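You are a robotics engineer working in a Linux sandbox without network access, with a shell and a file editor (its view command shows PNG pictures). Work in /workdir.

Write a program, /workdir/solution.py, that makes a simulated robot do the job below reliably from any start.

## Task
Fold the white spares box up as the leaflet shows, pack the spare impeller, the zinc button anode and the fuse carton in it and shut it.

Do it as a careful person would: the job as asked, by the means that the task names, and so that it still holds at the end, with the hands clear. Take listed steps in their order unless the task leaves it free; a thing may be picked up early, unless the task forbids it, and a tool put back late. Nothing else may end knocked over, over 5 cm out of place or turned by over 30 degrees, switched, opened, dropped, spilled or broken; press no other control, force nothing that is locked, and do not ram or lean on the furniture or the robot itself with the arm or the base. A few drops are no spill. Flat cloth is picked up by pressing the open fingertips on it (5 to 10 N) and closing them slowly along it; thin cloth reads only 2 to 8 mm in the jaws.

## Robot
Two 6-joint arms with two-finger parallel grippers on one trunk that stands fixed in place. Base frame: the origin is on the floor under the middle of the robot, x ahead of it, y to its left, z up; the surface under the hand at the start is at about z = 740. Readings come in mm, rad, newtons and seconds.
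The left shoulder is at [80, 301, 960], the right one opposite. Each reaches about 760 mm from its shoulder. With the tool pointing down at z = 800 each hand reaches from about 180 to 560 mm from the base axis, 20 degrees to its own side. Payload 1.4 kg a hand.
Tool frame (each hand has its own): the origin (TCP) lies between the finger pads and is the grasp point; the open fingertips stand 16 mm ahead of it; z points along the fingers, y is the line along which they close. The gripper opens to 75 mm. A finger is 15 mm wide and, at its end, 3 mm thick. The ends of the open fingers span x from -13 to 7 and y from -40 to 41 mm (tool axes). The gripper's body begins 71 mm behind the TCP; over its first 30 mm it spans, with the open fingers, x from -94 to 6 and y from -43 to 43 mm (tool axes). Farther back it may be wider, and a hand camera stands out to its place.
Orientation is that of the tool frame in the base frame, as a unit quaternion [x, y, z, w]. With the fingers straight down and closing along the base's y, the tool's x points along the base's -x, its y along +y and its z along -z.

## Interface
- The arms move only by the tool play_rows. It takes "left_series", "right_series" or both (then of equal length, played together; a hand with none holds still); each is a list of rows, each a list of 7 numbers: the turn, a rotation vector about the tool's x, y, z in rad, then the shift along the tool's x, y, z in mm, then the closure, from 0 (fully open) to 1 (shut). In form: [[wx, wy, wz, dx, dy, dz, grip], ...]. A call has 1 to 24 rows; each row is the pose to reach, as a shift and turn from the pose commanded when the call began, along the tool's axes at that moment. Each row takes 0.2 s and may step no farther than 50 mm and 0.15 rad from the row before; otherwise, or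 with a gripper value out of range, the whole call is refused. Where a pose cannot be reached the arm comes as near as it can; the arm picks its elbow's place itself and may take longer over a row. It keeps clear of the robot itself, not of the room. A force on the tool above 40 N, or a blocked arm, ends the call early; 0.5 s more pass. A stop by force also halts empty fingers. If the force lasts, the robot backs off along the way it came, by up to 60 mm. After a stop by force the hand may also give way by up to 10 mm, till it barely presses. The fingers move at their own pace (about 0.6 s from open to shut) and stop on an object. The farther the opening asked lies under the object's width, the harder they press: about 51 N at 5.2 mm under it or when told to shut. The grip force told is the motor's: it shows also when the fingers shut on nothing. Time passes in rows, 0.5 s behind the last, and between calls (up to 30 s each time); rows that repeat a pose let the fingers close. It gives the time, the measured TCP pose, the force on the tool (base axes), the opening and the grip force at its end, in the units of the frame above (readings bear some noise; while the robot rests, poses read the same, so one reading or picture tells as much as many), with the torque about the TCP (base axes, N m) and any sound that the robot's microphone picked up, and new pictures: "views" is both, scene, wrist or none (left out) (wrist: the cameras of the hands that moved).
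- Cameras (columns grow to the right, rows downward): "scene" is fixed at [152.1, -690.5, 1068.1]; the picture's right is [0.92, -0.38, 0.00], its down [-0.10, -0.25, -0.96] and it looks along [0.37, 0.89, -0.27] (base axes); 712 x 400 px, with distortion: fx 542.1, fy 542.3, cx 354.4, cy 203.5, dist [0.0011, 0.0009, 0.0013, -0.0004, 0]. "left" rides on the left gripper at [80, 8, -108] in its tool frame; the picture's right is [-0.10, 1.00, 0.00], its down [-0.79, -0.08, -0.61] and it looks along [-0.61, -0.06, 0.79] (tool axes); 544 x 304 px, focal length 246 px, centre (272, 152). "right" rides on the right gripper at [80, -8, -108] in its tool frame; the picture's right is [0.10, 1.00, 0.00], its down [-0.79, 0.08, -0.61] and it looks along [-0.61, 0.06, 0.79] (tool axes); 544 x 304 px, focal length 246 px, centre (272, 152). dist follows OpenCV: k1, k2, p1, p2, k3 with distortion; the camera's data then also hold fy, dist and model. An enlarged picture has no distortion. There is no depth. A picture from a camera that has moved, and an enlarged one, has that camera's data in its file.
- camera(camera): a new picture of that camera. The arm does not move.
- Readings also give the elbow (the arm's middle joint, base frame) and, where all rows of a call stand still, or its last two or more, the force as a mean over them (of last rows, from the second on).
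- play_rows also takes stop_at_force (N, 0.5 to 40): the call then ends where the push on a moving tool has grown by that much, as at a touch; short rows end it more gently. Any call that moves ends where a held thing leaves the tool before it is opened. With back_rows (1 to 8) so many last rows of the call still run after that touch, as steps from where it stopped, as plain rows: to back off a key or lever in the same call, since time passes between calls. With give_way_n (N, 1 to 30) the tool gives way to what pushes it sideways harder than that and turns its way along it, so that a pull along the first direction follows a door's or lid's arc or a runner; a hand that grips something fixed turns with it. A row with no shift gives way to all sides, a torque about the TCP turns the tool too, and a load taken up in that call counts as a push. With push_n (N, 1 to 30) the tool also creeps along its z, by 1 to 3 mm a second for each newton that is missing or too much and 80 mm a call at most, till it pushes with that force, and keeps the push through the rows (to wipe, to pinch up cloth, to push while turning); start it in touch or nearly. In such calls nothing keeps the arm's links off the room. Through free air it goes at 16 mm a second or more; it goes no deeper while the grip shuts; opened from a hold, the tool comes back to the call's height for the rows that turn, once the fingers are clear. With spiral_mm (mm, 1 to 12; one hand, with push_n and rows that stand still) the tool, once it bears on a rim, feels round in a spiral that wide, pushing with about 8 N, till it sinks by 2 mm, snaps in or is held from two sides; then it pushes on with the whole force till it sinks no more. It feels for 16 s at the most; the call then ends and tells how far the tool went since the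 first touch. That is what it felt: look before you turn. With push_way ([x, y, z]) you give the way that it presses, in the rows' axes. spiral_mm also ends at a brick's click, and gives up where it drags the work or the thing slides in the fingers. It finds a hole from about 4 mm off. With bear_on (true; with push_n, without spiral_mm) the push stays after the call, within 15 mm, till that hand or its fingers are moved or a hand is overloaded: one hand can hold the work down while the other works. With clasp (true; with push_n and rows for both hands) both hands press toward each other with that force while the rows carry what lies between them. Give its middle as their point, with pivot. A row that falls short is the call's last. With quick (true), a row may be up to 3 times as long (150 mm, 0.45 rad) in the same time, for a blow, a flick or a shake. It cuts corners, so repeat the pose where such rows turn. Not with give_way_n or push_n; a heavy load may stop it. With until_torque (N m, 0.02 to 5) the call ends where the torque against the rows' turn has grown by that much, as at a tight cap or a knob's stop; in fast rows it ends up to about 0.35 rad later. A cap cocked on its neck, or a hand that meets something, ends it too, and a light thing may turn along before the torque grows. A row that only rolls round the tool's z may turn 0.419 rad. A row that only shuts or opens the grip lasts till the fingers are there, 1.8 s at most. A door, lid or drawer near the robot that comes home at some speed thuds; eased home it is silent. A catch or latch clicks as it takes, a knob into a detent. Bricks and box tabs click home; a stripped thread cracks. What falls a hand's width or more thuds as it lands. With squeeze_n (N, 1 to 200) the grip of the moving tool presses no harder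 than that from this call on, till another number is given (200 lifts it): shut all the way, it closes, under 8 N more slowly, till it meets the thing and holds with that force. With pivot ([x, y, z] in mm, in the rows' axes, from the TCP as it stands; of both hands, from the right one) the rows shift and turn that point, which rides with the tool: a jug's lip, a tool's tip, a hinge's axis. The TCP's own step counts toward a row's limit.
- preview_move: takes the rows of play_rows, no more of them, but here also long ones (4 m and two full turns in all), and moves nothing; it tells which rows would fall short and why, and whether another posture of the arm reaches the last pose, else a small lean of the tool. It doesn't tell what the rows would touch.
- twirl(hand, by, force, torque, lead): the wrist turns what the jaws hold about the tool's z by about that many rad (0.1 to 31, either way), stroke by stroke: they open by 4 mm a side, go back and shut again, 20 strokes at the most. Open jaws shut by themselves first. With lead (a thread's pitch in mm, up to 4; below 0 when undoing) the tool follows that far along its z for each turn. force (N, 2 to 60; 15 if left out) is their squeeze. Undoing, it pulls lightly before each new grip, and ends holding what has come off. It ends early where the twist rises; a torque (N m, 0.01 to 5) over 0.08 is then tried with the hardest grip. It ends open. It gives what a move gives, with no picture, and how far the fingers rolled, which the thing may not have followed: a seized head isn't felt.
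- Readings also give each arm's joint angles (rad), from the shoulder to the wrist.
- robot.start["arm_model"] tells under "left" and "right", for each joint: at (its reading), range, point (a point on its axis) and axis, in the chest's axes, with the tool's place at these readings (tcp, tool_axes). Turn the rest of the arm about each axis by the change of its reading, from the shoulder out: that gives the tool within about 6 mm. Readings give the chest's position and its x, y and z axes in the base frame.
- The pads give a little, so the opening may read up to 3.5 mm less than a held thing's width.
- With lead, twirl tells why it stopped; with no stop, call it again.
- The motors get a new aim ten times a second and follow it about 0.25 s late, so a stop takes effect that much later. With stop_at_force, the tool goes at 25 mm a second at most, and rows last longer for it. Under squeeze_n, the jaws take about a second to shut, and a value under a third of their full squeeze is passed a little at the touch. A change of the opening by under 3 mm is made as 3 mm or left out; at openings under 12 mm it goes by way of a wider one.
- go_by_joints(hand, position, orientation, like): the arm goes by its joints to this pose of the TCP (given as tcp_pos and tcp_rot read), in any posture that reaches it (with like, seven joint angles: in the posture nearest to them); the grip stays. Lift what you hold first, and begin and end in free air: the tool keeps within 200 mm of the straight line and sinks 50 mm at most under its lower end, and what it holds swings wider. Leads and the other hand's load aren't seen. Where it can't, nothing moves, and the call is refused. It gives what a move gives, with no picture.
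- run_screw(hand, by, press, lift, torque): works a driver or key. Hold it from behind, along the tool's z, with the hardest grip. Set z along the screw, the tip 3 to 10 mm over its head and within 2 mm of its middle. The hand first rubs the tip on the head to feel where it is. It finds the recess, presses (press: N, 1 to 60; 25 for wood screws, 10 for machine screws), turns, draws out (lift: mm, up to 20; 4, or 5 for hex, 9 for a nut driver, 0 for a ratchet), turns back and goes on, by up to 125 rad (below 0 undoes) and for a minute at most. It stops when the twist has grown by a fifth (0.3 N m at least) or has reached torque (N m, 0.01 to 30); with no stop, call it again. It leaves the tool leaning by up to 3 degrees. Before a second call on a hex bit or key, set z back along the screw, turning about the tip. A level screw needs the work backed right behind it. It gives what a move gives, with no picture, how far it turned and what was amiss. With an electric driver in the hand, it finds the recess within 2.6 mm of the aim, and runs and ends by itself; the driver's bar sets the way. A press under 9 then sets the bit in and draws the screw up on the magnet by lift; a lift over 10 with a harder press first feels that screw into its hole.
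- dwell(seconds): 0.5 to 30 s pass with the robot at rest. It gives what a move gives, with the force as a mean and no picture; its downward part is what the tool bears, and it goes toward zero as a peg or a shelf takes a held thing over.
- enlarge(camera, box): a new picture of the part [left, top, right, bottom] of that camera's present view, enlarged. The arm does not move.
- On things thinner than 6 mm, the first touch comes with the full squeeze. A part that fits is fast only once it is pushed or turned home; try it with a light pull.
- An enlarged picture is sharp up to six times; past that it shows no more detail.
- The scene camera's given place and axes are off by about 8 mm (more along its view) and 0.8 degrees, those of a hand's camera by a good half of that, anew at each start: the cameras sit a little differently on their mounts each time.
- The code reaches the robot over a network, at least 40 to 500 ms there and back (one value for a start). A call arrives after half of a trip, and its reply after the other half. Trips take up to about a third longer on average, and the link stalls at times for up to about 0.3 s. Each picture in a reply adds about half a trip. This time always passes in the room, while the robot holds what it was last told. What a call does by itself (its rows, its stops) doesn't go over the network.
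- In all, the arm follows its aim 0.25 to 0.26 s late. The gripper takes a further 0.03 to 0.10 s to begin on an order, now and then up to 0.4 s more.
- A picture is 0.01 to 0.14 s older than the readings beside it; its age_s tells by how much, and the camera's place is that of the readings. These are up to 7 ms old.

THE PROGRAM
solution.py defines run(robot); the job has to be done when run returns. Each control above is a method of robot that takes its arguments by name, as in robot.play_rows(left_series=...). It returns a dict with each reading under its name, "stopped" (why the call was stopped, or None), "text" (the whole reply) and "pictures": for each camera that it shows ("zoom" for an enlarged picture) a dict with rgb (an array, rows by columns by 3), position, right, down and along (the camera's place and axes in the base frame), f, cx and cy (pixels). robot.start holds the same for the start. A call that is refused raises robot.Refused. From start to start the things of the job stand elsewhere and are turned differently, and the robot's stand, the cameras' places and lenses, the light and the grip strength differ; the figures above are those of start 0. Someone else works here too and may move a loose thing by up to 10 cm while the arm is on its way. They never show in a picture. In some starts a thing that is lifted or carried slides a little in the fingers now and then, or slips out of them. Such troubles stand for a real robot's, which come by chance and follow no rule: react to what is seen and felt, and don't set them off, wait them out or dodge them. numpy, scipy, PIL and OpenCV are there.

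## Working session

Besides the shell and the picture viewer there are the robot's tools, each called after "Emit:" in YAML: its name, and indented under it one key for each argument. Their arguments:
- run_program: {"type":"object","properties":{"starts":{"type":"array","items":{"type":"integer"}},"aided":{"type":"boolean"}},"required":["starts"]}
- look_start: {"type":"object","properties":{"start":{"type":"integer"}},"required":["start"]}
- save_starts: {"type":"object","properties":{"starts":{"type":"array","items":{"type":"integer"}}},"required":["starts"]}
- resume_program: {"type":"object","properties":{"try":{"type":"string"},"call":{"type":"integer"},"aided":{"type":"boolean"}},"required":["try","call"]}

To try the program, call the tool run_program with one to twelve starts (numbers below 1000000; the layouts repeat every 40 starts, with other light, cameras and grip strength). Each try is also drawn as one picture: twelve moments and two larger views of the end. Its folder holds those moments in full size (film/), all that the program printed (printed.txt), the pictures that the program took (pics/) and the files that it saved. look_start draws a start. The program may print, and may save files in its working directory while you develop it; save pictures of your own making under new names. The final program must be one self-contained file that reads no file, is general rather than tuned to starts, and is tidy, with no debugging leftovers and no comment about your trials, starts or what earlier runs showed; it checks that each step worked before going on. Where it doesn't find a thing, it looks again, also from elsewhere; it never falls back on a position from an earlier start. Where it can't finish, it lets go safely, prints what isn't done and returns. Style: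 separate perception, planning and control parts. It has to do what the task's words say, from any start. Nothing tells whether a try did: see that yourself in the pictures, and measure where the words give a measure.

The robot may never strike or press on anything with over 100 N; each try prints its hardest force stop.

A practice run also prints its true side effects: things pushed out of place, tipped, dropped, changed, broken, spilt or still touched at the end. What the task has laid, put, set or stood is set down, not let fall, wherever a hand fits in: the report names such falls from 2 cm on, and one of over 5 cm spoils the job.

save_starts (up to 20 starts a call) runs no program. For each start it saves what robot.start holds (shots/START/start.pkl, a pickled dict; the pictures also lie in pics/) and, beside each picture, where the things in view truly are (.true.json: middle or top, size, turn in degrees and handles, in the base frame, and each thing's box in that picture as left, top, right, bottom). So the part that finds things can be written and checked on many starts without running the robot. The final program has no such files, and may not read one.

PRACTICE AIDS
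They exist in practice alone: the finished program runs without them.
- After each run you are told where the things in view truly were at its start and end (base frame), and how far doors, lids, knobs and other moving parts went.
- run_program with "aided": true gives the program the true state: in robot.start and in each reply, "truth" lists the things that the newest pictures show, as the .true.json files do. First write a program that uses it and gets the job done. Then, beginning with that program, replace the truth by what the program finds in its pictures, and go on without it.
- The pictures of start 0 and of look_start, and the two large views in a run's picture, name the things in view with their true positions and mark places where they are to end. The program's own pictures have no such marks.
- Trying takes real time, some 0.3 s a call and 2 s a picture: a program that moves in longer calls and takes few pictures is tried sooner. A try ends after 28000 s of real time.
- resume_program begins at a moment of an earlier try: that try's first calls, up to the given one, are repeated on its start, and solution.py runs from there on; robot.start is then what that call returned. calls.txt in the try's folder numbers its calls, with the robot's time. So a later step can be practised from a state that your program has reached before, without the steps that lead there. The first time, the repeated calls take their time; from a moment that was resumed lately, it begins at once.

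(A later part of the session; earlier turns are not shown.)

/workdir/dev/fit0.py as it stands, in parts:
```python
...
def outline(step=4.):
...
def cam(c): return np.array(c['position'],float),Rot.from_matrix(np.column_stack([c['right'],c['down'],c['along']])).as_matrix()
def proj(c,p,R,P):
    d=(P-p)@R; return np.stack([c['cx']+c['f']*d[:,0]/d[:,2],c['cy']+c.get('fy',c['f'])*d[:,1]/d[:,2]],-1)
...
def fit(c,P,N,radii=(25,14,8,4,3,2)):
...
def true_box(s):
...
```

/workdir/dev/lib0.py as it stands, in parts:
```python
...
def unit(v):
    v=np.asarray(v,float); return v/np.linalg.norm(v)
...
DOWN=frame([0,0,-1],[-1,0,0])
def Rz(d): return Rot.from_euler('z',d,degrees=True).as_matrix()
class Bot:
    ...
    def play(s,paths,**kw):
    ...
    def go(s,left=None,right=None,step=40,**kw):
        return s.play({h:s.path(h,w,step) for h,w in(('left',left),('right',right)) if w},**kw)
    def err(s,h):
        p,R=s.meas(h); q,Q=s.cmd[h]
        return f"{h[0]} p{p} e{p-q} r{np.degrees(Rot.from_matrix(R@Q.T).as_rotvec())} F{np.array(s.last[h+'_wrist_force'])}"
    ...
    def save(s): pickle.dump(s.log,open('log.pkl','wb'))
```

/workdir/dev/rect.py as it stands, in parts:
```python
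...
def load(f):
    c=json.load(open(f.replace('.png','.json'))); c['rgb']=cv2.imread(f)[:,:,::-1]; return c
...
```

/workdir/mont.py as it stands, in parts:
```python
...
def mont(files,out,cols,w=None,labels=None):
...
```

```bash
cd /workdir; cat > dev/kin0.py <<'E'
def rot_axis(a,t):
    K=np.array([[0,-a[2],a[1]],[a[2],0,-a[0]],[-a[1],a[0],0]]); return np.eye(3)+np.sin(t)*K+(1-np.cos(t))*K@K
JI=[0,1,3,4,5,6]
class Kin:
    def __init__(s,start,h):
        m=start['arm_model'][h]; s.q0=np.array(m['at'])[JI]; s.rng=np.array(m['range'])[JI]
        s.pt=np.array(m['point'])[JI]+[0,0,960.]; s.ax=np.array([unit(a) for a in np.array(m['axis'])[JI]])
        s.tcp=np.array(m['tcp'])+[0,0,960.]; s.R0=Rot.from_matrix(np.array(m['tool_axes']).T).as_matrix()
    def fk(s,q,full=False):
        R=np.eye(3);t=np.zeros(3);P=[];A=[]
        for i in range(6):
            P.append(R@s.pt[i]+t);A.append(R@s.ax[i])
            Ri=rot_axis(s.ax[i],q[i]-s.q0[i]); t=R@(s.pt[i]-Ri@s.pt[i])+t; R=R@Ri
        if full: return R@s.tcp+t,R@s.R0,np.array(P),np.array(A)
        return R@s.tcp+t,R@s.R0
    def ik(s,p,R,q=None,n=40,margin=0.02):
        q=s.q0.copy() if q is None else np.array(q,float)
        for it in range(n):
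            t,Q,P,A=s.fk(q,True); e=np.r_[p-t,200*Rot.from_matrix(R@Q.T).as_rotvec()]
            if np.abs(e).max()<.05: break
            J=np.vstack([np.cross(A,t-P).T,200*A.T]); d=np.linalg.solve(J.T@J+25*np.eye(6),J.T@e)
            q=np.clip(q+d*min(1,.4/max(1e-9,np.abs(d).max())),s.rng[:,0]+margin,s.rng[:,1]-margin)
        return q,float(np.linalg.norm(e))
E
cat > dev/t.py <<'E'
exec(open('dev/lib0.py').read()); exec(open('dev/kin0.py').read())
np.set_printoptions(precision=2)
for run,s in(('004_start14',14),('005_start0',0)):
    st=pickle.load(open(f'shots/{s}/start.pkl','rb'))
    for h in('left','right'):
        K=Kin(st,h)
        for l in pickle.load(open(f'runs/{run}/log.pkl','rb'))[:4]:
            p,R=K.fk(np.array(l[h+'_joint angles'])[JI]); print(h,p-l[h+'_tcp_pos'],np.degrees(Rot.from_matrix(R@Rot.from_quat(l[h+'_tcp_rot']).as_matrix().T).as_rotvec()))
for s in (0,14,29):
  st=pickle.load(open(f'shots/{s}/start.pkl','rb'))
  for h in('left','right'):
    K=Kin(st,h);t,Q,P,A=K.fk(np.array([0,0,np.pi/2,0,np.pi/2,0]),True);print(h,t,Q.ravel(),P.ravel(),A.ravel()); 
E
python3 dev/t.py
```

```text
left [ 0.41  0.04 -0.24] [-0.07  0.01  0.01]
left [ 0.41 -0.06 -0.24] [-0.03 -0.09 -0.1 ]
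left [ 0.41 -0.06 -0.24] [-0.03 -0.09 -0.1 ]
right [0.19 0.08 0.31] [-0.1  -0.02 -0.06]
right [-0.03  0.31 -0.45] [-0.14  0.1  -0.02]
right [-0.22  0.02 -0.32] [-0.03  0.12  0.11]
left [-0.09 -0.1  -0.59] [-0.12  0.16 -0.  ]
left [-0.09 -0.2  -0.59] [-0.12  0.16 -0.  ]
left [ 0.15 -0.11 -0.26] [-0.05  0.08 -0.  ]
left [ 0.05 -0.11 -0.36] [-0.05  0.08 -0.  ]
right [-0.23  0.26  0.06] [0.03 0.05 0.  ]
right [-0.48  0.28 -0.19] [-0.    0.06  0.05]
right [-0.23  0.09 -0.05] [0.03 0.02 0.05]
right [ 0.02 -0.05 -0.16] [-0.07  0.03 -0.09]
left [ 565.43  299.99 1239.96] [-0.  0.  1.  0.  1. -0. -1.  0. -0.] [  60.    300.    919.1    79.96  300.02  960.     79.98  299.99 1224.02  325.05  299.97 1284.03  399.05  300.   1323.5   434.36  299.99 1283.97] [ 0.  0. -1.  0.  1.  0.  0.  1.  0.  0.  1. -0.  0.  0.  1. -1.  0.  0.]
right [ 565.26 -300.03 1240.05] [ 0.  0.  1. -0.  1. -0. -1. -0.  0.] [  60.   -300.    919.1    79.96 -299.99  960.     79.93 -299.97 1224.02  324.95 -299.99 1284.    398.92 -300.03 1323.56  434.25 -299.99 1284.02] [ 0.  0.  1.  0.  1.  0.  0.  1.  0.  0.  1.  0. -0.  0. -1.  1. -0.  0.]
left [ 565.32  300.   1240.1 ] [ 0. -0.  1. -0.  1.  0. -1. -0.  0.] [  60.    300.    919.1    80.01  299.97  960.     80.04  300.   1224.02  324.99  299.98 1284.04  399.03  300.05 1323.56  434.29  300.05 1284.02] [ 0.  0. -1. -0.  1.  0. -0.  1. -0. -0.  1.  0. -0. -0.  1. -1. -0. -0.]
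right [ 565.35 -300.01 1239.92] [-0.  0.  1.  0.  1. -0. -1.  0. -0.] [  60.   -300.    919.1    80.02 -299.99  960.     80.06 -299.97 1223.98  325.07 -299.98 1284.01  399.08 -300.03 1323.45  434.37 -300.04 1283.99] [ 0.  0.  1.  0.  1.  0.  0.  1.  0.  0.  1. -0. -0.  0. -1.  1. -0. -0.]
left [ 565.35  300.04 1240.03] [ 0. -0.  1. -0.  1.  0. -1. -0.  0.] [  60.    300.    919.1    79.96  299.96  960.     79.95  299.96 1224.01  325.01  299.98 1284.01  399.05  300.05 1323.48  434.32  300.02 1284.04] [ 0.  0. -1. -0.  1.  0. -0.  1.  0. -0.  1.  0.  0.  0.  1. -1. -0. -0.]
right [ 565.35 -300.   1240.04] [ 0.  0.  1.  0.  1. -0. -1.  0.  0.] [  60.   -300.    919.1    79.97 -299.99  960.     80.05 -300.02 1224.02  324.99 -299.95 1284.01  398.98 -299.97 1323.59  434.29 -300.04 1284.06] [ 0.  0.  1. -0.  1.  0. -0.  1. -0. -0.  1.  0.  0.  0. -1.  1. -0.  0.]
```

```bash
cd /workdir; cat > dev/kin1.py <<'E'
QLO=np.array([-2.583,-1.535,0.035,-1.535,0.035,-2.059]); QHI=np.array([3.019,2.059,3.054,1.535,3.106,2.059])
def ik(h,p,R):
    sg=1 if h=='left' else -1
    w=p-166.3*R[:,2]-44*R[:,0]-[60,300*sg,960]
    az=np.arctan2(w[1],w[0]); e=np.array([np.cos(az),np.sin(az),0]); l=np.array([-e[1],e[0],0])
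    zl=R[:,2]@l; yaw=np.arcsin(np.clip(zl,-1,1)); pitch=np.arctan2(-R[2,2],R[:,2]@e)
    r=np.hypot(w[0],w[1])-20-74*np.cos(pitch); z=w[2]+74*np.sin(pitch); d=np.hypot(r,z); L1,L2=264,252.24
    c=(d*d-L1*L1-L2*L2)/(2*L1*L2); bend=np.arccos(np.clip(c,-1,1))
    q2=np.arctan2(r,z)-np.arctan2(L2*np.sin(bend),L1+L2*np.cos(bend)); q3=bend+0.2402
    q4=pitch-(q2+q3-np.pi/2)
    dn=-np.sin(pitch)*e-np.cos(pitch)*np.array([0,0,1.]); y0=np.cross(R[:,2],dn)
    roll=np.arctan2(R[:,0]@y0,R[:,0]@dn)
    q=np.array([-sg*az,q2,q3,q4,np.pi/2+yaw,-sg*roll])
    m=np.minimum(q-QLO,QHI-q); m[2]=min(m[2],(516.2-d)/100)
    return q,m
E
cat > dev/t.py <<'E'
exec(open('dev/lib0.py').read()); exec(open('dev/kin0.py').read()); exec(open('dev/kin1.py').read())
np.set_printoptions(precision=3)
st=pickle.load(open(f'shots/0/start.pkl','rb'))
for h in('left','right'):
    K=Kin(st,h); print(K.rng.T)
    for k in range(4):
        q=K.q0+np.random.uniform(-.5,.5,6);p,R=K.fk(q);print(ik(h,p,R)[0]-q)
E
python3 dev/t.py
cat > dev/e1.py <<'E'
def run(robot):
    b=Bot(robot); rng=np.random.default_rng(1)
    T={t['name']:t for t in robot.start['truth']}; c=np.array(T['white spares box']['centre']); B=Rz(T['white spares box']['yaw'])
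    park={'left':([230,560,980],Rz(50)@DOWN),'right':([230,-560,980],Rz(-50)@DOWN)}
    b.go(left=[park['left']],right=[park['right']])
    for h in('left','right'):
        n=0; sg=1 if h=='left' else -1
        b.go(**{h:[([330,sg*200,920],DOWN)]})
        while n<40:
            p=c+B@[rng.uniform(-90,110),rng.uniform(-170,280),0]; p[2]=rng.uniform(790,900)
            az=np.degrees(np.arctan2(p[1]-300*sg,p[0]-60))
            R=Rz(az)@Rot.from_euler('yx',[rng.uniform(-55,25),rng.uniform(-35,35)],degrees=True).as_matrix()@Rz(rng.uniform(-100,100))@DOWN
            cp=p+R@[80,0,-108]; al=R@[-.61,0,.79]
            if al[2]>-.5 or cp[2]<830 or (p+R@[-95,0,-47])[2]<790: continue
            hit=B.T@(cp+al*(740-cp[2])/al[2]-c)
            if abs(hit[0])>130 or not -150<hit[1]<280: continue
            if (B.T@(p+R@[-95,0,-47]-c))[0]*np.sign(B[0,0])>170: continue
            path=b.path(h,[(p,R)]); qs=[ik(h,a,Q) for a,Q,g in path]
            if min(m.min() for q,m in qs)<.05 or min((a+Q@[80,0,-115])[0] for a,Q,g in path)<200: continue
            r=b.play({h:path+[path[-1]]},views='wrist'); n+=1
            b.log[-1]['pic']=r['pictures'][h]; b.log[-1]['hand']=h; b.log[-1]['qpath']=[q for q,m in qs]
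            if 'short' in r['text'] or n%10==0: print(b.err(h),[l for l in r['text'].split('\n') if 'short' in l])
        b.go(**{h:[([330,sg*200,920],DOWN),park[h]]})
    b.save()
E
cat dev/lib0.py dev/kin1.py dev/e1.py > solution.py
```

```text
[[-2.583 -1.536  0.035 -1.536  0.035 -2.059]
 [ 3.019  2.059  3.054  1.536  3.107  2.059]]
[-0. -0.  0. -0. -0. -0.]
[ 0. -0.  0. -0.  0.  0.]
[-0. -0.  0. -0.  0. -0.]
[ 0.  0.  0. -0. -0.  0.]
[[-2.583 -1.536  0.035 -1.536  0.035 -2.059]
 [ 3.019  2.059  3.054  1.536  3.107  2.059]]
[-0.   -0.    0.   -0.    0.58 -0.  ]
[-0.    -0.     0.    -0.    -0.507 -0.   ]
[-0.    -0.     0.    -0.    -0.755 -0.   ]
[-0.     0.    -0.     0.     0.143 -0.   ]
```

```bash
cd /workdir; sed -i 's|np.pi/2+yaw|np.pi/2+sg*yaw|' dev/kin1.py; python3 dev/t.py | tail -4; cat dev/lib0.py dev/kin1.py dev/e1.py > solution.py
```

```text
[-0. -0.  0. -0.  0. -0.]
[-0. -0.  0. -0.  0. -0.]
[-0. -0.  0. -0.  0. -0.]
[-0.  0. -0. -0.  0. -0.]
```

Emit:
run_program:
  starts: [2,15]
  aided: true

```text
start 2: the program ran to its end; ended at 260 s after 87 calls; force stops 0; side effects: none; picture: runs/006_start2/film.png
truly, at the start (base frame, mm): white spares box middle [411.0, 135.0, 741.0], turned -180.0 degrees; spare impeller middle [514.0, 459.0, 751.0], turned -167.0 degrees; white spares box inside top [411.0, 133.0, 743.0], turned -180.0 degrees; zinc button anode middle [379.0, 529.0, 750.0], turned 3.0 degrees; fuse carton middle [383.0, -322.0, 750.0], turned 122.0 degrees; white spares box right back ear middle [289.0, 32.0, 741.0], turned to 0.0 degrees (shut 90.0, open 0.0); white spares box right lid wing middle [300.0, -70.0, 741.0], turned to 0.0 degrees (shut 90.0, open 0.0); white spares box right side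 middle [288.0, 134.0, 741.0], turned to 0.0 degrees (shut 90.0, open 0.0); white spares box lid middle [413.0, -66.0, 741.0], turned to 0.0 degrees (shut 90.0, open 0.0); white spares box back wall middle [412.0, 32.0, 741.0], turned to -0.0 degrees (shut 90.0, open 0.0); white spares box right front ear middle [288.0, 237.0, 741.0], turned to -0.0 degrees (shut 90.0, open 0.0); white spares box inner wall middle [410.0, 297.0, 741.0], turned to -0.0 degrees (shut 90.0, open 0.0); white spares box wall top middle [411.0, 268.0, 741.0], turned to -0.0 degrees (shut 90.0, open 0.0); white spares box lid flap middle [413.0, -160.0, 741.0], turned to 0.0 degrees (shut 90.0, open 0.0); white spares box front wall middle [411.0, 238.0, 741.0], turned to -0.0 degrees (shut 90.0, open 0.0); white spares box left lid wing middle [525.0, -69.0, 741.0], turned to 0.0 degrees (shut 90.0, open 0.0)
truly, at the end (base frame, mm): white spares box middle [411.0, 135.0, 741.0], turned -180.0 degrees; spare impeller middle [514.0, 459.0, 751.0], turned -167.0 degrees; white spares box inside top [411.0, 133.0, 743.0], turned -180.0 degrees; zinc button anode middle [379.0, 529.0, 750.0], turned 3.0 degrees; fuse carton middle [383.0, -322.0, 750.0], turned 122.0 degrees; white spares box inner wall middle [410.0, 298.0, 741.0], turned to -0.0 degrees (shut 90.0, open 0.0); white spares box front wall middle [411.0, 238.0, 741.0], turned to -0.0 degrees (shut 90.0, open 0.0)
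truly, parts that move: white spares box right back ear turns from 90 (shut) to 0 (open) degrees: 0 at the start, 0 to 0 on the way, 0 at the end; white spares box right lid wing turns from 90 (shut) to 0 (open) degrees: 0 at the start, 0 to 0 on the way, 0 at the end; white spares box right side turns from 90 (shut) to 0 (open) degrees: 0 at the start, 0 to 0 on the way, 0 at the end; white spares box lid turns from 90 (shut) to 0 (open) degrees: 0 at the start, 0 to 0 on the way, -0 at the end; white spares box back wall turns from 90 (shut) to 0 (open) degrees: -0 at the start, -0 to -0 on the way, 0 at the end; white spares box right front ear turns from 90 (shut) to 0 (open) degrees: -0 at the start, -0 to -0 on the way, -0 at the end; white spares box inner wall turns from 90 (shut) to 0 (open) degrees: -0 at the start, -0 to -0 on the way, -0 at the end; white spares box wall top turns from 90 (shut) to 0 (open) degrees: -0 at the start, -0 to -0 on the way, -0 at the end
l p[426.5 -34.8 792.9] e[-2.   2.6 -0. ] r[ 0.1  0.2 -0.2] F[-1.5  1.8  0. ] []
l p[458.8  90.9 827. ] e[-2.7  0.6 -5.4] r[ 0.6  0.4 -0.3] F[-3.   0.8 -1.3] []
l p[396.  246.6 845.8] e[-1.4 -0.5 -1.9] r[ 0.3  0.1 -0.2] F[ 1.5 -1.3 -0.1] []
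l p[440.2  94.5 859. ] e[-0.9  0.3 -0. ] r[ 0.1 -0.6 -0.3] F[-1.7 -0.1  0.1] []
r p[326.7 -98.4 897.7] e[ 0.9  0.6 -1.1] r[ 0.   0.1 -0.2] F[ 1.2 -0.4  0.4] []
r p[379.9 -90.6 844.9] e[ 0.4  0.1 -1.9] r[-0.4  0.1  0.4] F[ 1.7  1.4 -1.2] []
r p[388.7 134.8 867.2] e[-0.5 -2.6  2.7] r[-0.   0.  -0.3] F[2.3 2.4 0.2] []
r p[474.5  69.2 854.6] e[-0.2  0.3  0. ] r[-0.2  0.1  0.3] F[-3.9 -4.4 -0.4] []

start 15: the program ran to its end; ended at 276 s after 86 calls; force stops 1, the hardest at 40 N; side effects: none; picture: runs/006_start15/film.png
truly, at the start (base frame, mm): white spares box middle [313.0, 9.0, 741.0], turned -2.0 degrees; spare impeller middle [251.0, 411.0, 751.0], turned 81.0 degrees; white spares box inside top [313.0, 11.0, 743.0], turned -2.0 degrees; zinc button anode middle [447.0, 291.0, 750.0], turned 150.0 degrees; fuse carton middle [347.0, -368.0, 750.0], turned 78.0 degrees; white spares box lid middle [321.0, 210.0, 741.0], turned to 0.0 degrees (shut 90.0, open 0.0); white spares box front wall middle [309.0, -94.0, 741.0], turned to -0.0 degrees (shut 90.0, open 0.0); white spares box lid flap middle [324.0, 304.0, 741.0], turned to 0.0 degrees (shut 90.0, open 0.0); white spares box wall top middle [308.0, -124.0, 741.0], turned to -0.0 degrees (shut 90.0, open 0.0); white spares box left front ear middle [186.0, -88.0, 741.0], turned to -0.0 degrees (shut 90.0, open 0.0); white spares box left side middle [190.0, 14.0, 741.0], turned to 0.0 degrees (shut 90.0, open 0.0); white spares box inner wall middle [307.0, -153.0, 741.0], turned to -0.0 degrees (shut 90.0, open 0.0); white spares box right lid wing middle [433.0, 209.0, 741.0], turned to 0.0 degrees (shut 90.0, open 0.0); white spares box back wall middle [317.0, 112.0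, 741.0], turned to -0.0 degrees (shut 90.0, open 0.0); white spares box left lid wing middle [209.0, 218.0, 741.0], turned to 0.0 degrees (shut 90.0, open 0.0); white spares box right front ear middle [432.0, -98.0, 741.0], turned to -0.0 degrees (shut 90.0, open 0.0)
truly, at the end (base frame, mm): white spares box middle [320.0, -52.0, 742.0], turned -12.0 degrees; spare impeller middle [249.0, 418.0, 751.0], turned 86.0 degrees; white spares box inside top [321.0, -50.0, 743.0], turned -12.0 degrees; zinc button anode middle [449.0, 299.0, 750.0], turned 149.0 degrees; fuse carton middle [347.0, -368.0, 750.0], turned 78.0 degrees; white spares box inner wall middle [287.0, -211.0, 742.0], turned to 0.1 degrees (shut 90.0, open 0.0)
truly, parts that move: white spares box lid turns from 90 (shut) to 0 (open) degrees: 0 at the start, 0 to 0.1 on the way, 0.1 at the end; white spares box front wall turns from 90 (shut) to 0 (open) degrees: -0 at the start, -0 to 0.3 on the way, 0.1 at the end; white spares box lid flap turns from 90 (shut) to 0 (open) degrees: 0 at the start, 0 to 0 on the way, 0 at the end; white spares box wall top turns from 90 (shut) to 0 (open) degrees: -0 at the start, -0.1 to 0.4 on the way, 0.3 at the end; white spares box left front ear turns from 90 (shut) to 0 (open) degrees: -0 at the start, -0 to 0.4 on the way, 0.2 at the end; white spares box left side turns from 90 (shut) to 0 (open) degrees: 0 at the start, 0 to 0.3 on the way, 0.3 at the end; white spares box inner wall turns from 90 (shut) to 0 (open) degrees: -0 at the start, -0 to 0.1 on the way, 0.1 at the end; white spares box right lid wing turns from 90 (shut) to 0 (open) degrees: 0 at the start, 0 to 0.2 on the way, 0.2 at the end
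l p[418.7 190.5 864.5] e[-1.6 -3.3  0.6] r[-0.3 -0.  -0.2] F[-2.1  0.8  0.5] []
l p[273.2  84.1 825.5] e[29.1 65.5 20.4] r[ 4.6 -5.3 17.7] F[-0.2  1.4  0.7] ["left hand out of reach, approached as far as the arm can: row 5 (row 5: the arm would meet the robot's body; short by 15.0 mm and 0.07 rad)"]
l p[221.4 310.7 844.1] e[-43.4  57.9  36.8] r[ 4.8 -5.2 17. ] F[-1.6  0.2 -0.3] []
l p[211.1 333.1 858.1] e[-50.7  54.1  38.9] r[ 4.8 -4.9 17.1] F[ 0.8 -1.5 -1.8] []
l p[274.5 218.3 853.1] e[ 7.1 86.1 33.9] r[ 9.5 -0.7 26.9] F[-0.7  0.  -0.3] ["left hand out of reach, approached as far as the arm can: row 9 (row 9: the arm would meet the robot's body; short by 9.0 mm and 0.07 rad)"]
l p[387.7 173.2 821.7] e[ 39.8 135.6  24.8] r[ 9.4 -0.4 26.7] F[-0.1  1.5  0.8] []
r p[390.5 -96.8 803.7] e[ 0.4 -0.6  2.4] r[ 0.4 -0.  -0.6] F[-1.1 -0.9  0.5] []
r p[245.8  -0.7 833.7] e[ 6.7 -9.3 -0.7] r[ 0.4  0.7 -0.8] F[-0.5 -1.6  0. ] ["right hand out of reach, approached as far as the arm can: row 6 (row 6: the arm would meet the robot's body; short by 10.0 mm and 0.017 rad)"]
r p[246.3   0.2 834.1] e[  5.1 -48.2 -17. ] r[17.6 18.2 -8.9] F[ 0.2 -1.3  0.2] ["right hand out of reach, approached as far as the arm can: row 1 (row 1: the arm would meet the robot's body; short by 11.0 mm and 0.105 rad)"]
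r p[282.4 153.5 832.6] e[ 23.3 -48.4  18.3] r[17.1 18.5 -9.4] F[ 0.6  1.5 -0.2] []
r p[275.4 -28.7 783.8] e[ 25.3 -59.2 -39. ] r[ 16.6  36.4 -32.4] F[ 0.9  1.  -0.3] ["right hand out of reach, approached as far as the arm can: row 11 (row 11: the arm would meet the robot's body; short by 10.0 mm and 0.14 rad)"]
r p[333.5 -96.1 768.3] e[  -1.2 -101.9  -96.2] r[ 16.7  37.1 -32.1] F[-0.3  0.3  2.3] []
STOP stopped in row 22 (right hand): the force on the tool passed its limit at 40 N (the readings are from after the stop); the commanded pose is now the measured one
r p[278.1  38.5 796.3] e[-16.7 -11.  -22.8] r[-1.5  3.1 -3. ] F[0.6 1.2 0.8] []
```

```bash
cd /workdir; cat > dev/cal.py <<'E'
import sys; sys.path.insert(0,'dev')
exec(open('dev/lib0.py').read()); exec(open('dev/kin0.py').read())
from fit0 import *
from scipy.optimize import least_squares
np.set_printoptions(precision=2)
def data(run,s,h):
    st=pickle.load(open(f'shots/{s}/start.pkl','rb'));K=Kin(st,h)
    P0,N0=outline();o,yaw=true_box(s);B=Rz(yaw);D=[]
    for l in pickle.load(open(f'runs/{run}/log.pkl','rb')):
        if l.get('hand')!=h: continue
        F=fit(l['pic'],o+P0@B.T,N0@B.T,radii=(40,25,14,8,4,3,2))
        if F is None or F['n']<70 or F['n']<.9*F['tot'] or F['rms']>.35: continue
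        q=np.array(l[h+'_joint angles'])[JI]; p0,R0=cam(l['pic'])
        qp=np.array(l['qpath']); 
        D.append(dict(q=q,p=F['p'],R=F['R'],p0=p0,R0=R0,H=F['H'],dq=np.sign(qp[-1]-qp[-2]),t=np.array(l[h+'_tcp_pos']),Rt=Rot.from_quat(l[h+'_tcp_rot']).as_matrix()))
    return K,D
def torque(K,q):
    t,R,P,A=K.fk(q,True); cs=[(P[1]+P[2])/2,(P[2]+P[3])/2,P[4],P[5],t+R@[-44,0,-90]]; ms=[1.4,1.0,.45,.4,.7]
    return np.array([sum(m*np.cross((c-P[j])/1000,[0,0,-9.81])@A[j] for k,(c,m) in enumerate(zip(cs,ms)) if k+1>=j) for j in range(6)])
if __name__=='__main__':
  for h in('left','right'):
    K,D=data('006_start2',2,h);print(h,len(D))
    for d in D:
        d['tau']=torque(K,d['q']); d['L']=np.linalg.cholesky(d['H']).T
        t,R=K.fk(d['q']); d['fk']=(t,R)
    E=np.array([np.r_[d['p']+d['R']@d['R0'].T@(d['t']-d['p0'])-d['t'],np.degrees(Rot.from_matrix(d['R']@d['R0'].T).as_rotvec())] for d in D]);print('raw',E.mean(0),E.std(0))
    def pred(x,d):
        dq=np.radians(x[:6]+x[18:24]*d['tau']+x[24:30]*d['dq']+x[30:36]*(d['q']-K.q0)+x[36:42]*np.tanh(d['tau']/.05))
        t,R=K.fk(d['q']+dq); t0,R0=d['fk']; G=R@R0.T; tt=t+G@(d['t']-t0); RR=G@d['Rt']
        p=tt+RR@(d['Rt'].T@(d['p0']-d['t'])+x[6:9]); Rc=RR@Rot.from_rotvec(np.radians(x[9:12])).as_matrix()@d['Rt'].T@d['R0']
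        W=Rot.from_rotvec(np.radians(x[15:18])).as_matrix(); c=np.array([60,300 if h=='left' else -300,900])
        return W@(p-c)+c+x[12:15],W@Rc
    names=['off']*6+['mp']*3+['mr']*3+['bp']*3+['br']*3+['tau']*6+['dir']*6+['gain']*6+['play']*6
    for use in(['off','mp','mr'],['off','mp','mr','bp','br'],['off','mp','mr','tau'],['off','mp','mr','dir'],['off','mp','mr','play'],['off','mp','mr','gain'],['off','mp','mr','bp','br','tau'],['off','mp','mr','bp','br','tau','play','dir'],['off','mp','mr','bp','br','tau','dir','gain','play']):
        m=np.array([n in use for n in names])
        def err(y):
            x=np.zeros(42);x[m]=y;o=[]
            for d in D:
                p,R=pred(x,d);G=d['R']@R.T;tcp=p+R@d['R0'].T@(d['t']-d['p0']);o.append(np.r_[d['p']+G@(tcp-p)-tcp,np.degrees(Rot.from_matrix(G).as_rotvec())])
            return np.array(o)
        r=least_squares(lambda y:np.r_[(err(y)*[1,1,1,4,4,4]).ravel(),y*.1],np.zeros(m.sum()),loss='soft_l1',max_nfev=15)
        x=np.zeros(42);x[m]=r.x
        print(err(r.x).std(0),*[f"{u}{x[[n==u for n in names]]}" for u in use])
E
python3 dev/cal.py
```

```text
left 37
raw [ 3.19  9.29 -9.64  0.27  3.29  2.15] [4.02 6.64 6.05 1.58 0.81 0.58]
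[2.37 5.06 3.26 0.59 0.68 0.26] off[-2.    2.26 -2.51  3.59 -1.45  4.4 ] mp[-3.09  6.89  5.24] mr[0.05 0.17 4.04]
[1.25 1.11 0.94 0.28 0.46 0.22] off[-0.25  1.26  0.94  2.52 -2.27  2.06] mp[-2.47 -0.3   4.31] mr[0.18 0.01 0.16] bp[16.62  5.16 -3.27] br[ 0.37 -1.72  0.25]
[1.52 4.7  2.94 0.77 0.46 0.27] off[-1.95  2.52 -4.88  3.84 -1.43  5.34] mp[-2.8   9.07  7.67] mr[0.03 0.08 4.92] tau[-0.   -0.04  0.4   0.83 -1.63 -0.2 ]
[2.13 4.35 3.38 0.63 0.6  0.31] off[-1.9   2.49 -2.58  3.43 -1.5   3.44] mp[-2.43  5.04  3.81] mr[0.05 0.14 3.02] dir[-0.24 -0.08 -0.02 -0.18  0.14 -0.02]
[1.71 4.87 3.42 0.73 0.48 0.28] off[-1.96  1.19 -1.38  3.55 -1.41  5.32] mp[-3.05  8.73  5.48] mr[0.   0.04 4.91] play[-0.    1.2  -1.38  0.41 -0.36 -3.75]
[1.71 3.04 3.24 0.76 0.45 0.42] off[-1.13  3.1  -2.59  2.66 -1.41  2.4 ] mp[-2.22  2.63  3.08] mr[0.16 0.02 1.89] gain[-1.11 -0.9  -0.71 -1.22  1.07 -0.01]
[1.07 0.96 1.03 0.22 0.38 0.2 ] off[-0.24  0.89  0.25  2.69 -2.2   1.44] mp[-2.53 -1.58  6.81] mr[ 0.17  0.08 -0.5 ] bp[16.97  5.14 -2.87] br[ 0.04 -2.04  0.24] tau[-0.    0.05  0.12  0.51  1.35 -0.09]
[0.95 1.48 1.11 0.33 0.39 0.18] off[-0.51  1.55 -0.85  2.48 -2.29  1.35] mp[-2.09 -0.68  3.89] mr[ 0.11  0.06 -0.05] bp[10.77  3.49 -0.84] br[ 0.27 -1.84  0.49] tau[ 0.   -0.06  0.3   0.09 -0.03 -0.  ] play[ 0.    1.55 -0.85  0.04  0.05 -0.  ] dir[-0.17 -0.05 -0.06 -0.09 -0.1  -0.06]
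[0.94 0.78 0.92 0.22 0.35 0.16] off[-0.25  0.48  0.    2.43 -2.24  1.52] mp[-2.36 -1.16  5.34] mr[ 0.16  0.09 -0.36] bp[16.39  4.92 -4.65] br[ 0.17 -1.92  0.25] tau[ 0.    0.06  0.14 -0.32 -2.13  0.05] dir[-0.1  -0.03 -0.   -0.03 -0.03 -0.07] gain[-0.02 -0.51 -0.52 -1.02 -1.84  0.  ] play[-0.    0.48  0.    0.1   0.04  1.07]
right 36
raw [-6.16  4.07  4.3   2.19 -1.85 -1.43] [2.8  2.44 4.   0.7  0.6  0.34]
[2.23 2.59 2.05 0.31 0.31 0.21] off[ 0.74 -1.6   3.66 -5.03  0.05  1.8 ] mp[ 0.56  1.42 -7.57] mr[-0.41  0.14  0.43]
[0.91 1.22 0.5  0.19 0.23 0.17] off[-0.    0.33  0.38 -3.66 -0.64  0.92] mp[ 1.66  1.11 -4.83] mr[-0.29  0.14  0.79] bp[-11.89  -1.98   2.17] br[-0.42 -0.46 -0.  ]
[1.67 2.17 1.28 0.43 0.24 0.2 ] off[ 0.75 -3.97  3.36 -4.8  -0.08  2.38] mp[-0.38 -0.51 -4.14] mr[-0.35  0.27 -0.1 ] tau[ 0.    0.16  0.12  0.35  1.31 -0.06]
[1.83 2.25 1.7  0.38 0.31 0.19] off[ 0.8  -1.8   3.88 -5.06  0.06  1.86] mp[ 0.17  1.07 -7.  ] mr[-0.42  0.14  0.46] dir[-0.02 -0.04 -0.3  -0.12  0.01 -0.06]
[2.15 2.57 2.21 0.32 0.23 0.21] off[ 0.75 -0.9   1.87 -5.04  0.03  2.04] mp[ 0.45  0.84 -6.84] mr[-0.42  0.24  0.2 ] play[-0.   -0.9   1.87  0.11  0.18  1.81]
[1.35 1.15 1.29 0.39 0.26 0.2 ] off[ 0.9  -2.36  4.3  -5.49 -0.05  2.39] mp[ 0.28 -1.46 -4.54] mr[-0.4   0.3  -0.28] gain[ 0.61 -0.29 -1.47 -1.22 -0.56 -0.2 ]
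[0.71 0.97 0.37 0.14 0.13 0.17] off[-0.03 -0.18  0.13 -3.67 -0.64  1.26] mp[ 1.17  0.11 -2.77] mr[-0.29  0.25  0.4 ] bp[-12.    -1.69   2.32] br[-0.16 -0.66 -0.02] tau[-0.    0.04  0.07  0.52  1.01 -0.27]
[0.55 0.79 0.34 0.13 0.11 0.13] off[-0.04  0.03  0.06 -3.64 -0.64  1.21] mp[ 1.15  0.23 -3.23] mr[-0.29  0.23  0.44] bp[-12.38  -1.9    2.21] br[-0.15 -0.68 -0.04] tau[ 0.    0.04  0.04  0.36  1.11 -0.14] play[ 0.    0.03  0.06  0.13 -0.03 -2.87] dir[-0.1  -0.03 -0.05 -0.02 -0.01 -0.06]
[0.48 0.72 0.32 0.13 0.11 0.13] off[-0.03  0.02  0.09 -3.76 -0.63  1.37] mp[ 1.04 -0.24 -3.75] mr[-0.31  0.21  0.26] bp[-12.07  -1.87   1.46] br[-0.15 -0.68 -0.03] tau[-0.    0.04  0.05  0.01  2.55 -0.1 ] dir[-0.09 -0.02 -0.03 -0.01 -0.   -0.04] gain[-0.14 -0.24 -0.31 -0.5   0.88 -0.03] play[ 0.    0.02  0.09  0.14 -0.03 -2.  ]
```

```bash
cd /workdir
cat > dev/t.py <<'E'
import sys; sys.path.insert(0,'dev'); sys.path.insert(0,'.')
from fit0 import *; from mont import mont
ims=[];P0,N0=outline()
for s in range(40):
    d=pickle.load(open(f'shots/{s}/start.pkl','rb'));c=d['pictures']['scene']
    ys,xs=np.meshgrid(np.arange(600,-600,-4.),np.arange(1000,0,-4.));P=np.stack([xs,ys,0*xs+741],-1).reshape(-1,3)
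    u=proj(c,*cam(c),P).reshape(xs.shape+(2,)).astype('f4');im=cv2.remap(c['rgb'],u[...,0],u[...,1],cv2.INTER_LINEAR).copy()
    for x in(200,400,600): cv2.line(im,(0,(1000-x)//4),(300,(1000-x)//4),(255,0,0),1)
    cv2.line(im,(150,0),(150,300),(255,0,0),1)
    ims.append(im)
mont(ims,'pics/m1.png',7)
E
python3 dev/t.py
```

```text
(no output)
```

View /workdir/pics/m1.png

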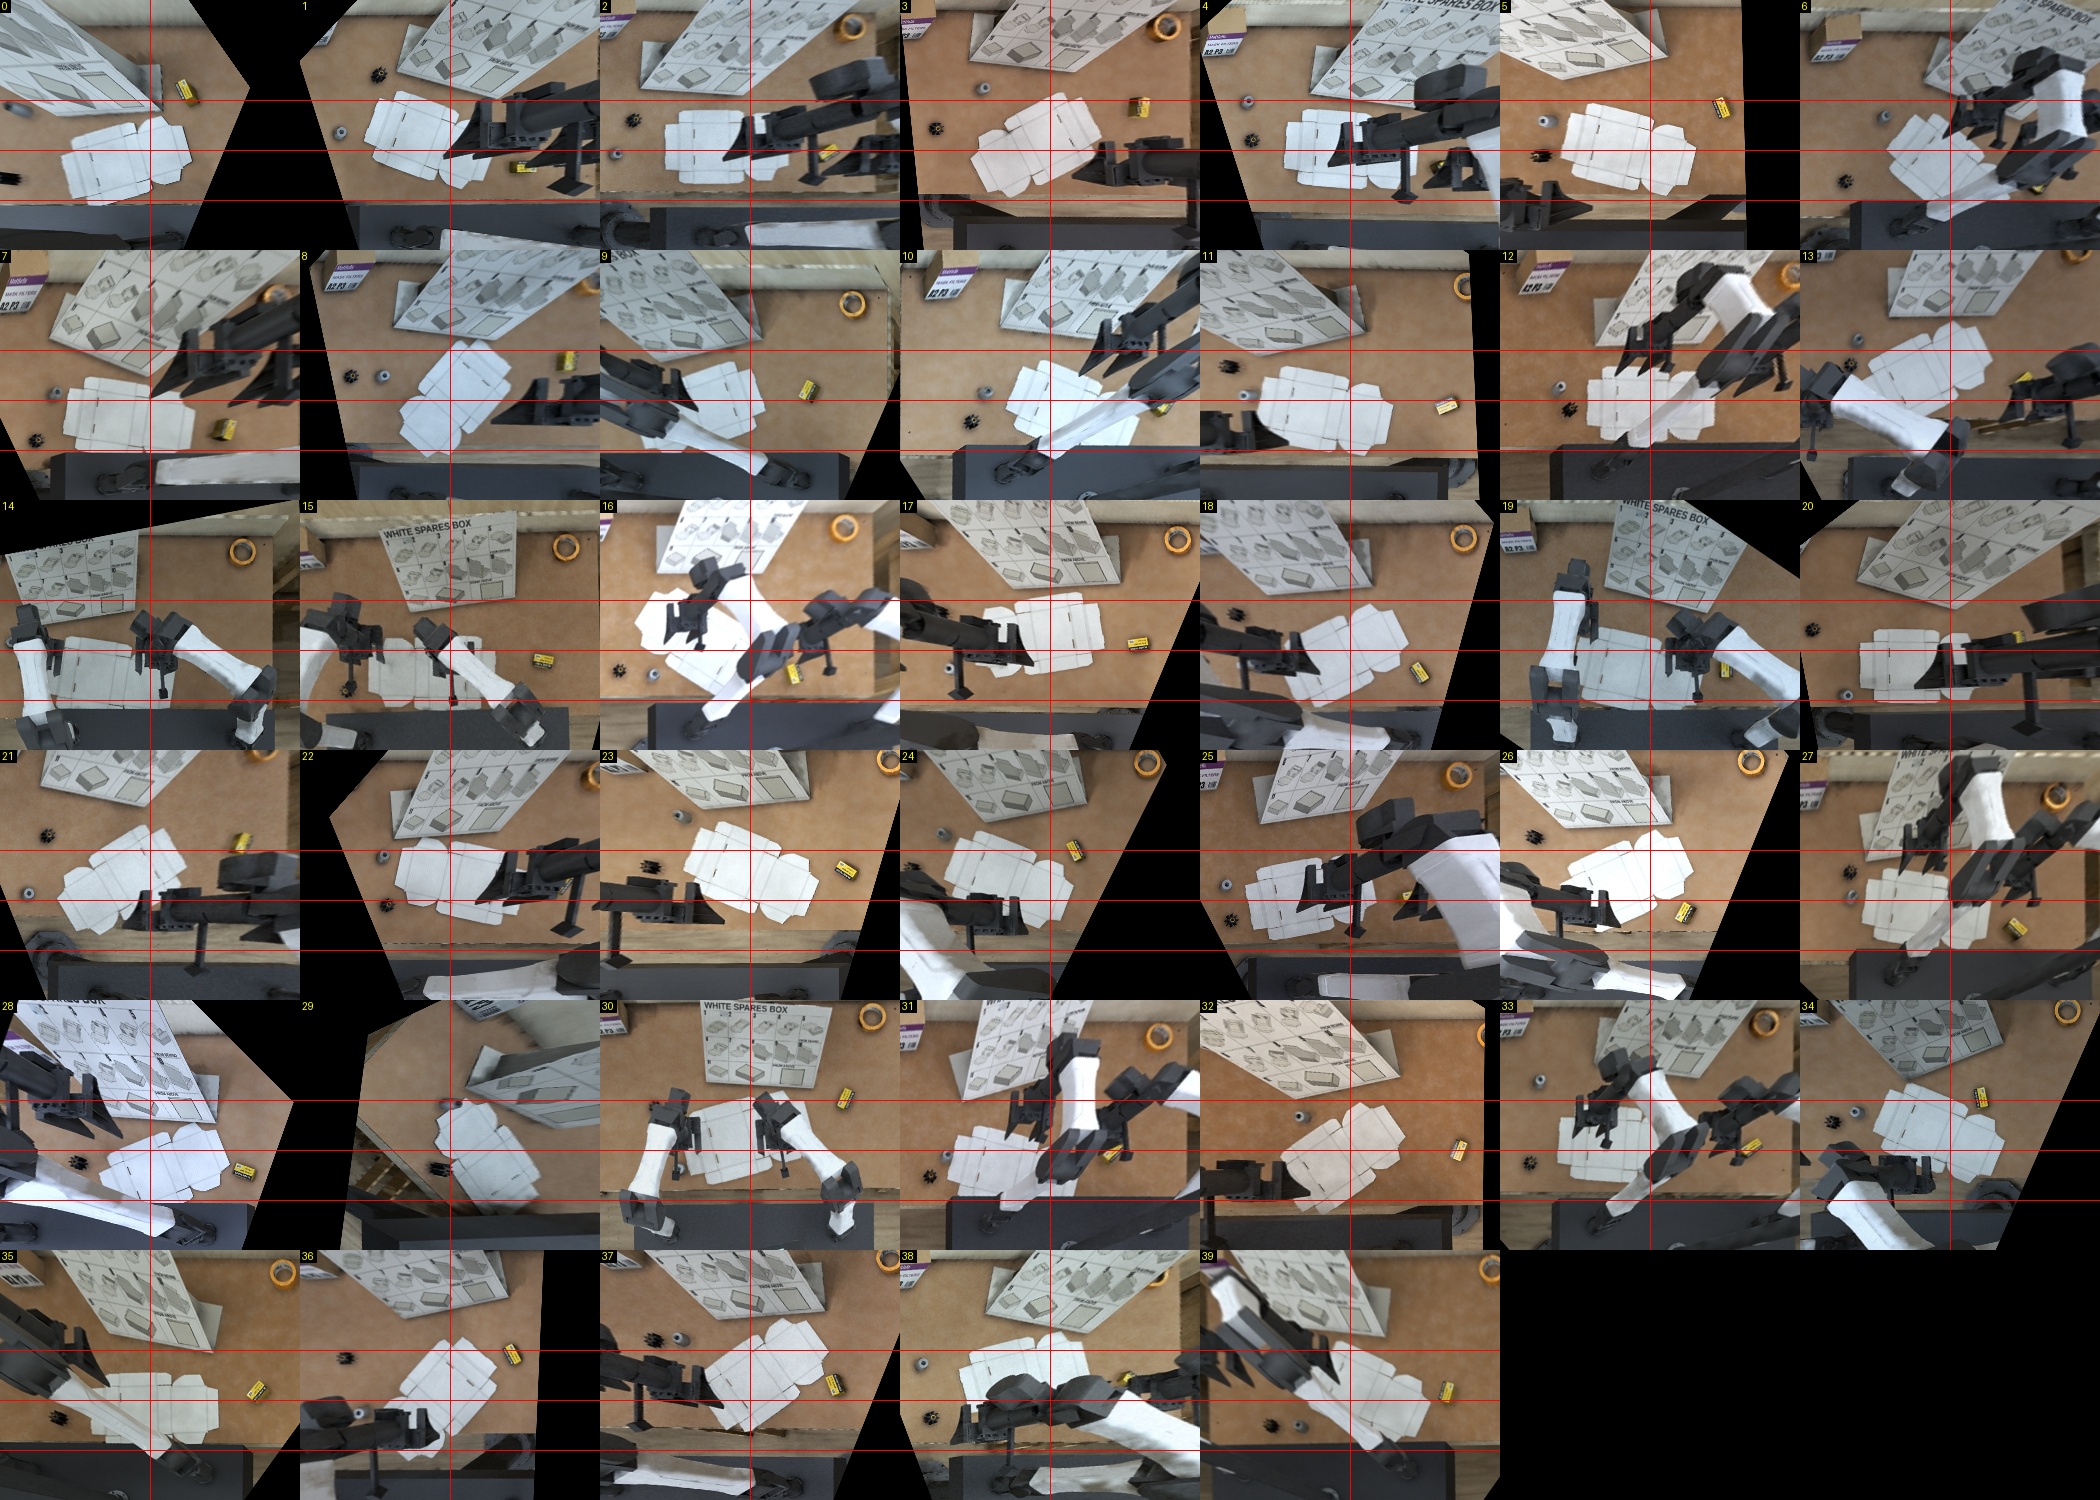

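```bash
cd /workdir
cat > dev/t.py <<'E'
import sys; sys.path.insert(0,'dev'); sys.path.insert(0,'.')
from fit0 import *; from mont import mont
np.set_printoptions(precision=2,suppress=True,linewidth=200)
ims=[]
def tip(rgb,u):
    x0,y0=int(u[0])-22,int(u[1])-20; g=rgb[y0:y0+44,x0:x0+44].max(-1).astype('f4')
    G=cv2.resize(g,None,fx=4,fy=4,interpolation=cv2.INTER_CUBIC); lo=np.percentile(G,3)
    m=(G<lo+.5*(cv2.dilate(G,np.ones((25,25)))-lo))&(G<lo+90)
    n,lab,st,_=cv2.connectedComponentsWithStats(m.astype('u1'))
    k=np.bincount(lab[-1][lab[-1]>0],minlength=2).argmax(); ys,xs=np.nonzero(lab==k); top=ys<ys.min()+10
    return np.array([x0+(xs[top].mean()+.5)/4-.5,y0+(ys[top].mean()+.5)/4-.5]),rgb[y0:y0+44,x0:x0+44]
for h in('left','right'):
    E=[];M=[]
    for s in range(40):
        d=pickle.load(open(f'shots/{s}/start.pkl','rb'));c=d['pictures'][h];p,R=cam(c);t=np.array(d[h+'_tcp_pos']);T=Rot.from_quat(d[h+'_tcp_rot']).as_matrix()
        pm,Rm=T.T@(p-t),T.T@R;M.append(np.r_[pm,Rm.ravel()*100])
        P=np.array([[6,-38.7,15.],[6,38.7,15]]);u=proj(c,pm,Rm,P)
        o=[tip(c['rgb'],a) for a in u];e=np.array([a for a,_ in o])
        if s<10: ims+=[cv2.resize(b,None,fx=4,fy=4,interpolation=cv2.INTER_NEAREST) for _,b in o]
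        from scipy.optimize import least_squares
        r=least_squares(lambda x:(proj(c,pm+x,Rm,P)-e).ravel(),np.zeros(3));E.append(np.r_[r.x,np.abs(r.fun).max()])
    E=np.array(E);ok=E[:,3]<1.5;print(h,ok.sum(),np.median(E[ok],0),E[ok].mean(0),E[ok].std(0),E[2],np.mean(M,0),np.std(M,0))
mont(ims,'pics/m1.png',10)
E
python3 dev/t.py
```

```text
left 27 [-1.02  1.27  1.84  0.24] [-0.9   0.51  2.46  0.29] [2.98 2.75 4.04 0.2 ] [-2.81 -0.71  7.63  0.19] [  79.82    7.75 -107.95   -9.74  -78.71  -60.91   99.52   -7.68   -5.98    0.03  -61.21   79.08] [0.74 0.82 0.16 0.1  0.05 0.07 0.01 0.09 0.11 0.1  0.07 0.06]
right 34 [-1.91  0.78  3.19  0.27] [-1.64  0.73  2.33  0.32] [4.09 2.66 4.15 0.28] [ 1.37 -0.39 -2.37  0.07] [  79.85   -7.76 -107.3     9.7   -78.72  -60.9    99.53    7.69    5.91    0.03  -61.19   79.1 ] [0.5  0.37 0.23 0.12 0.05 0.06 0.01 0.1  0.11 0.08 0.06 0.05]
```

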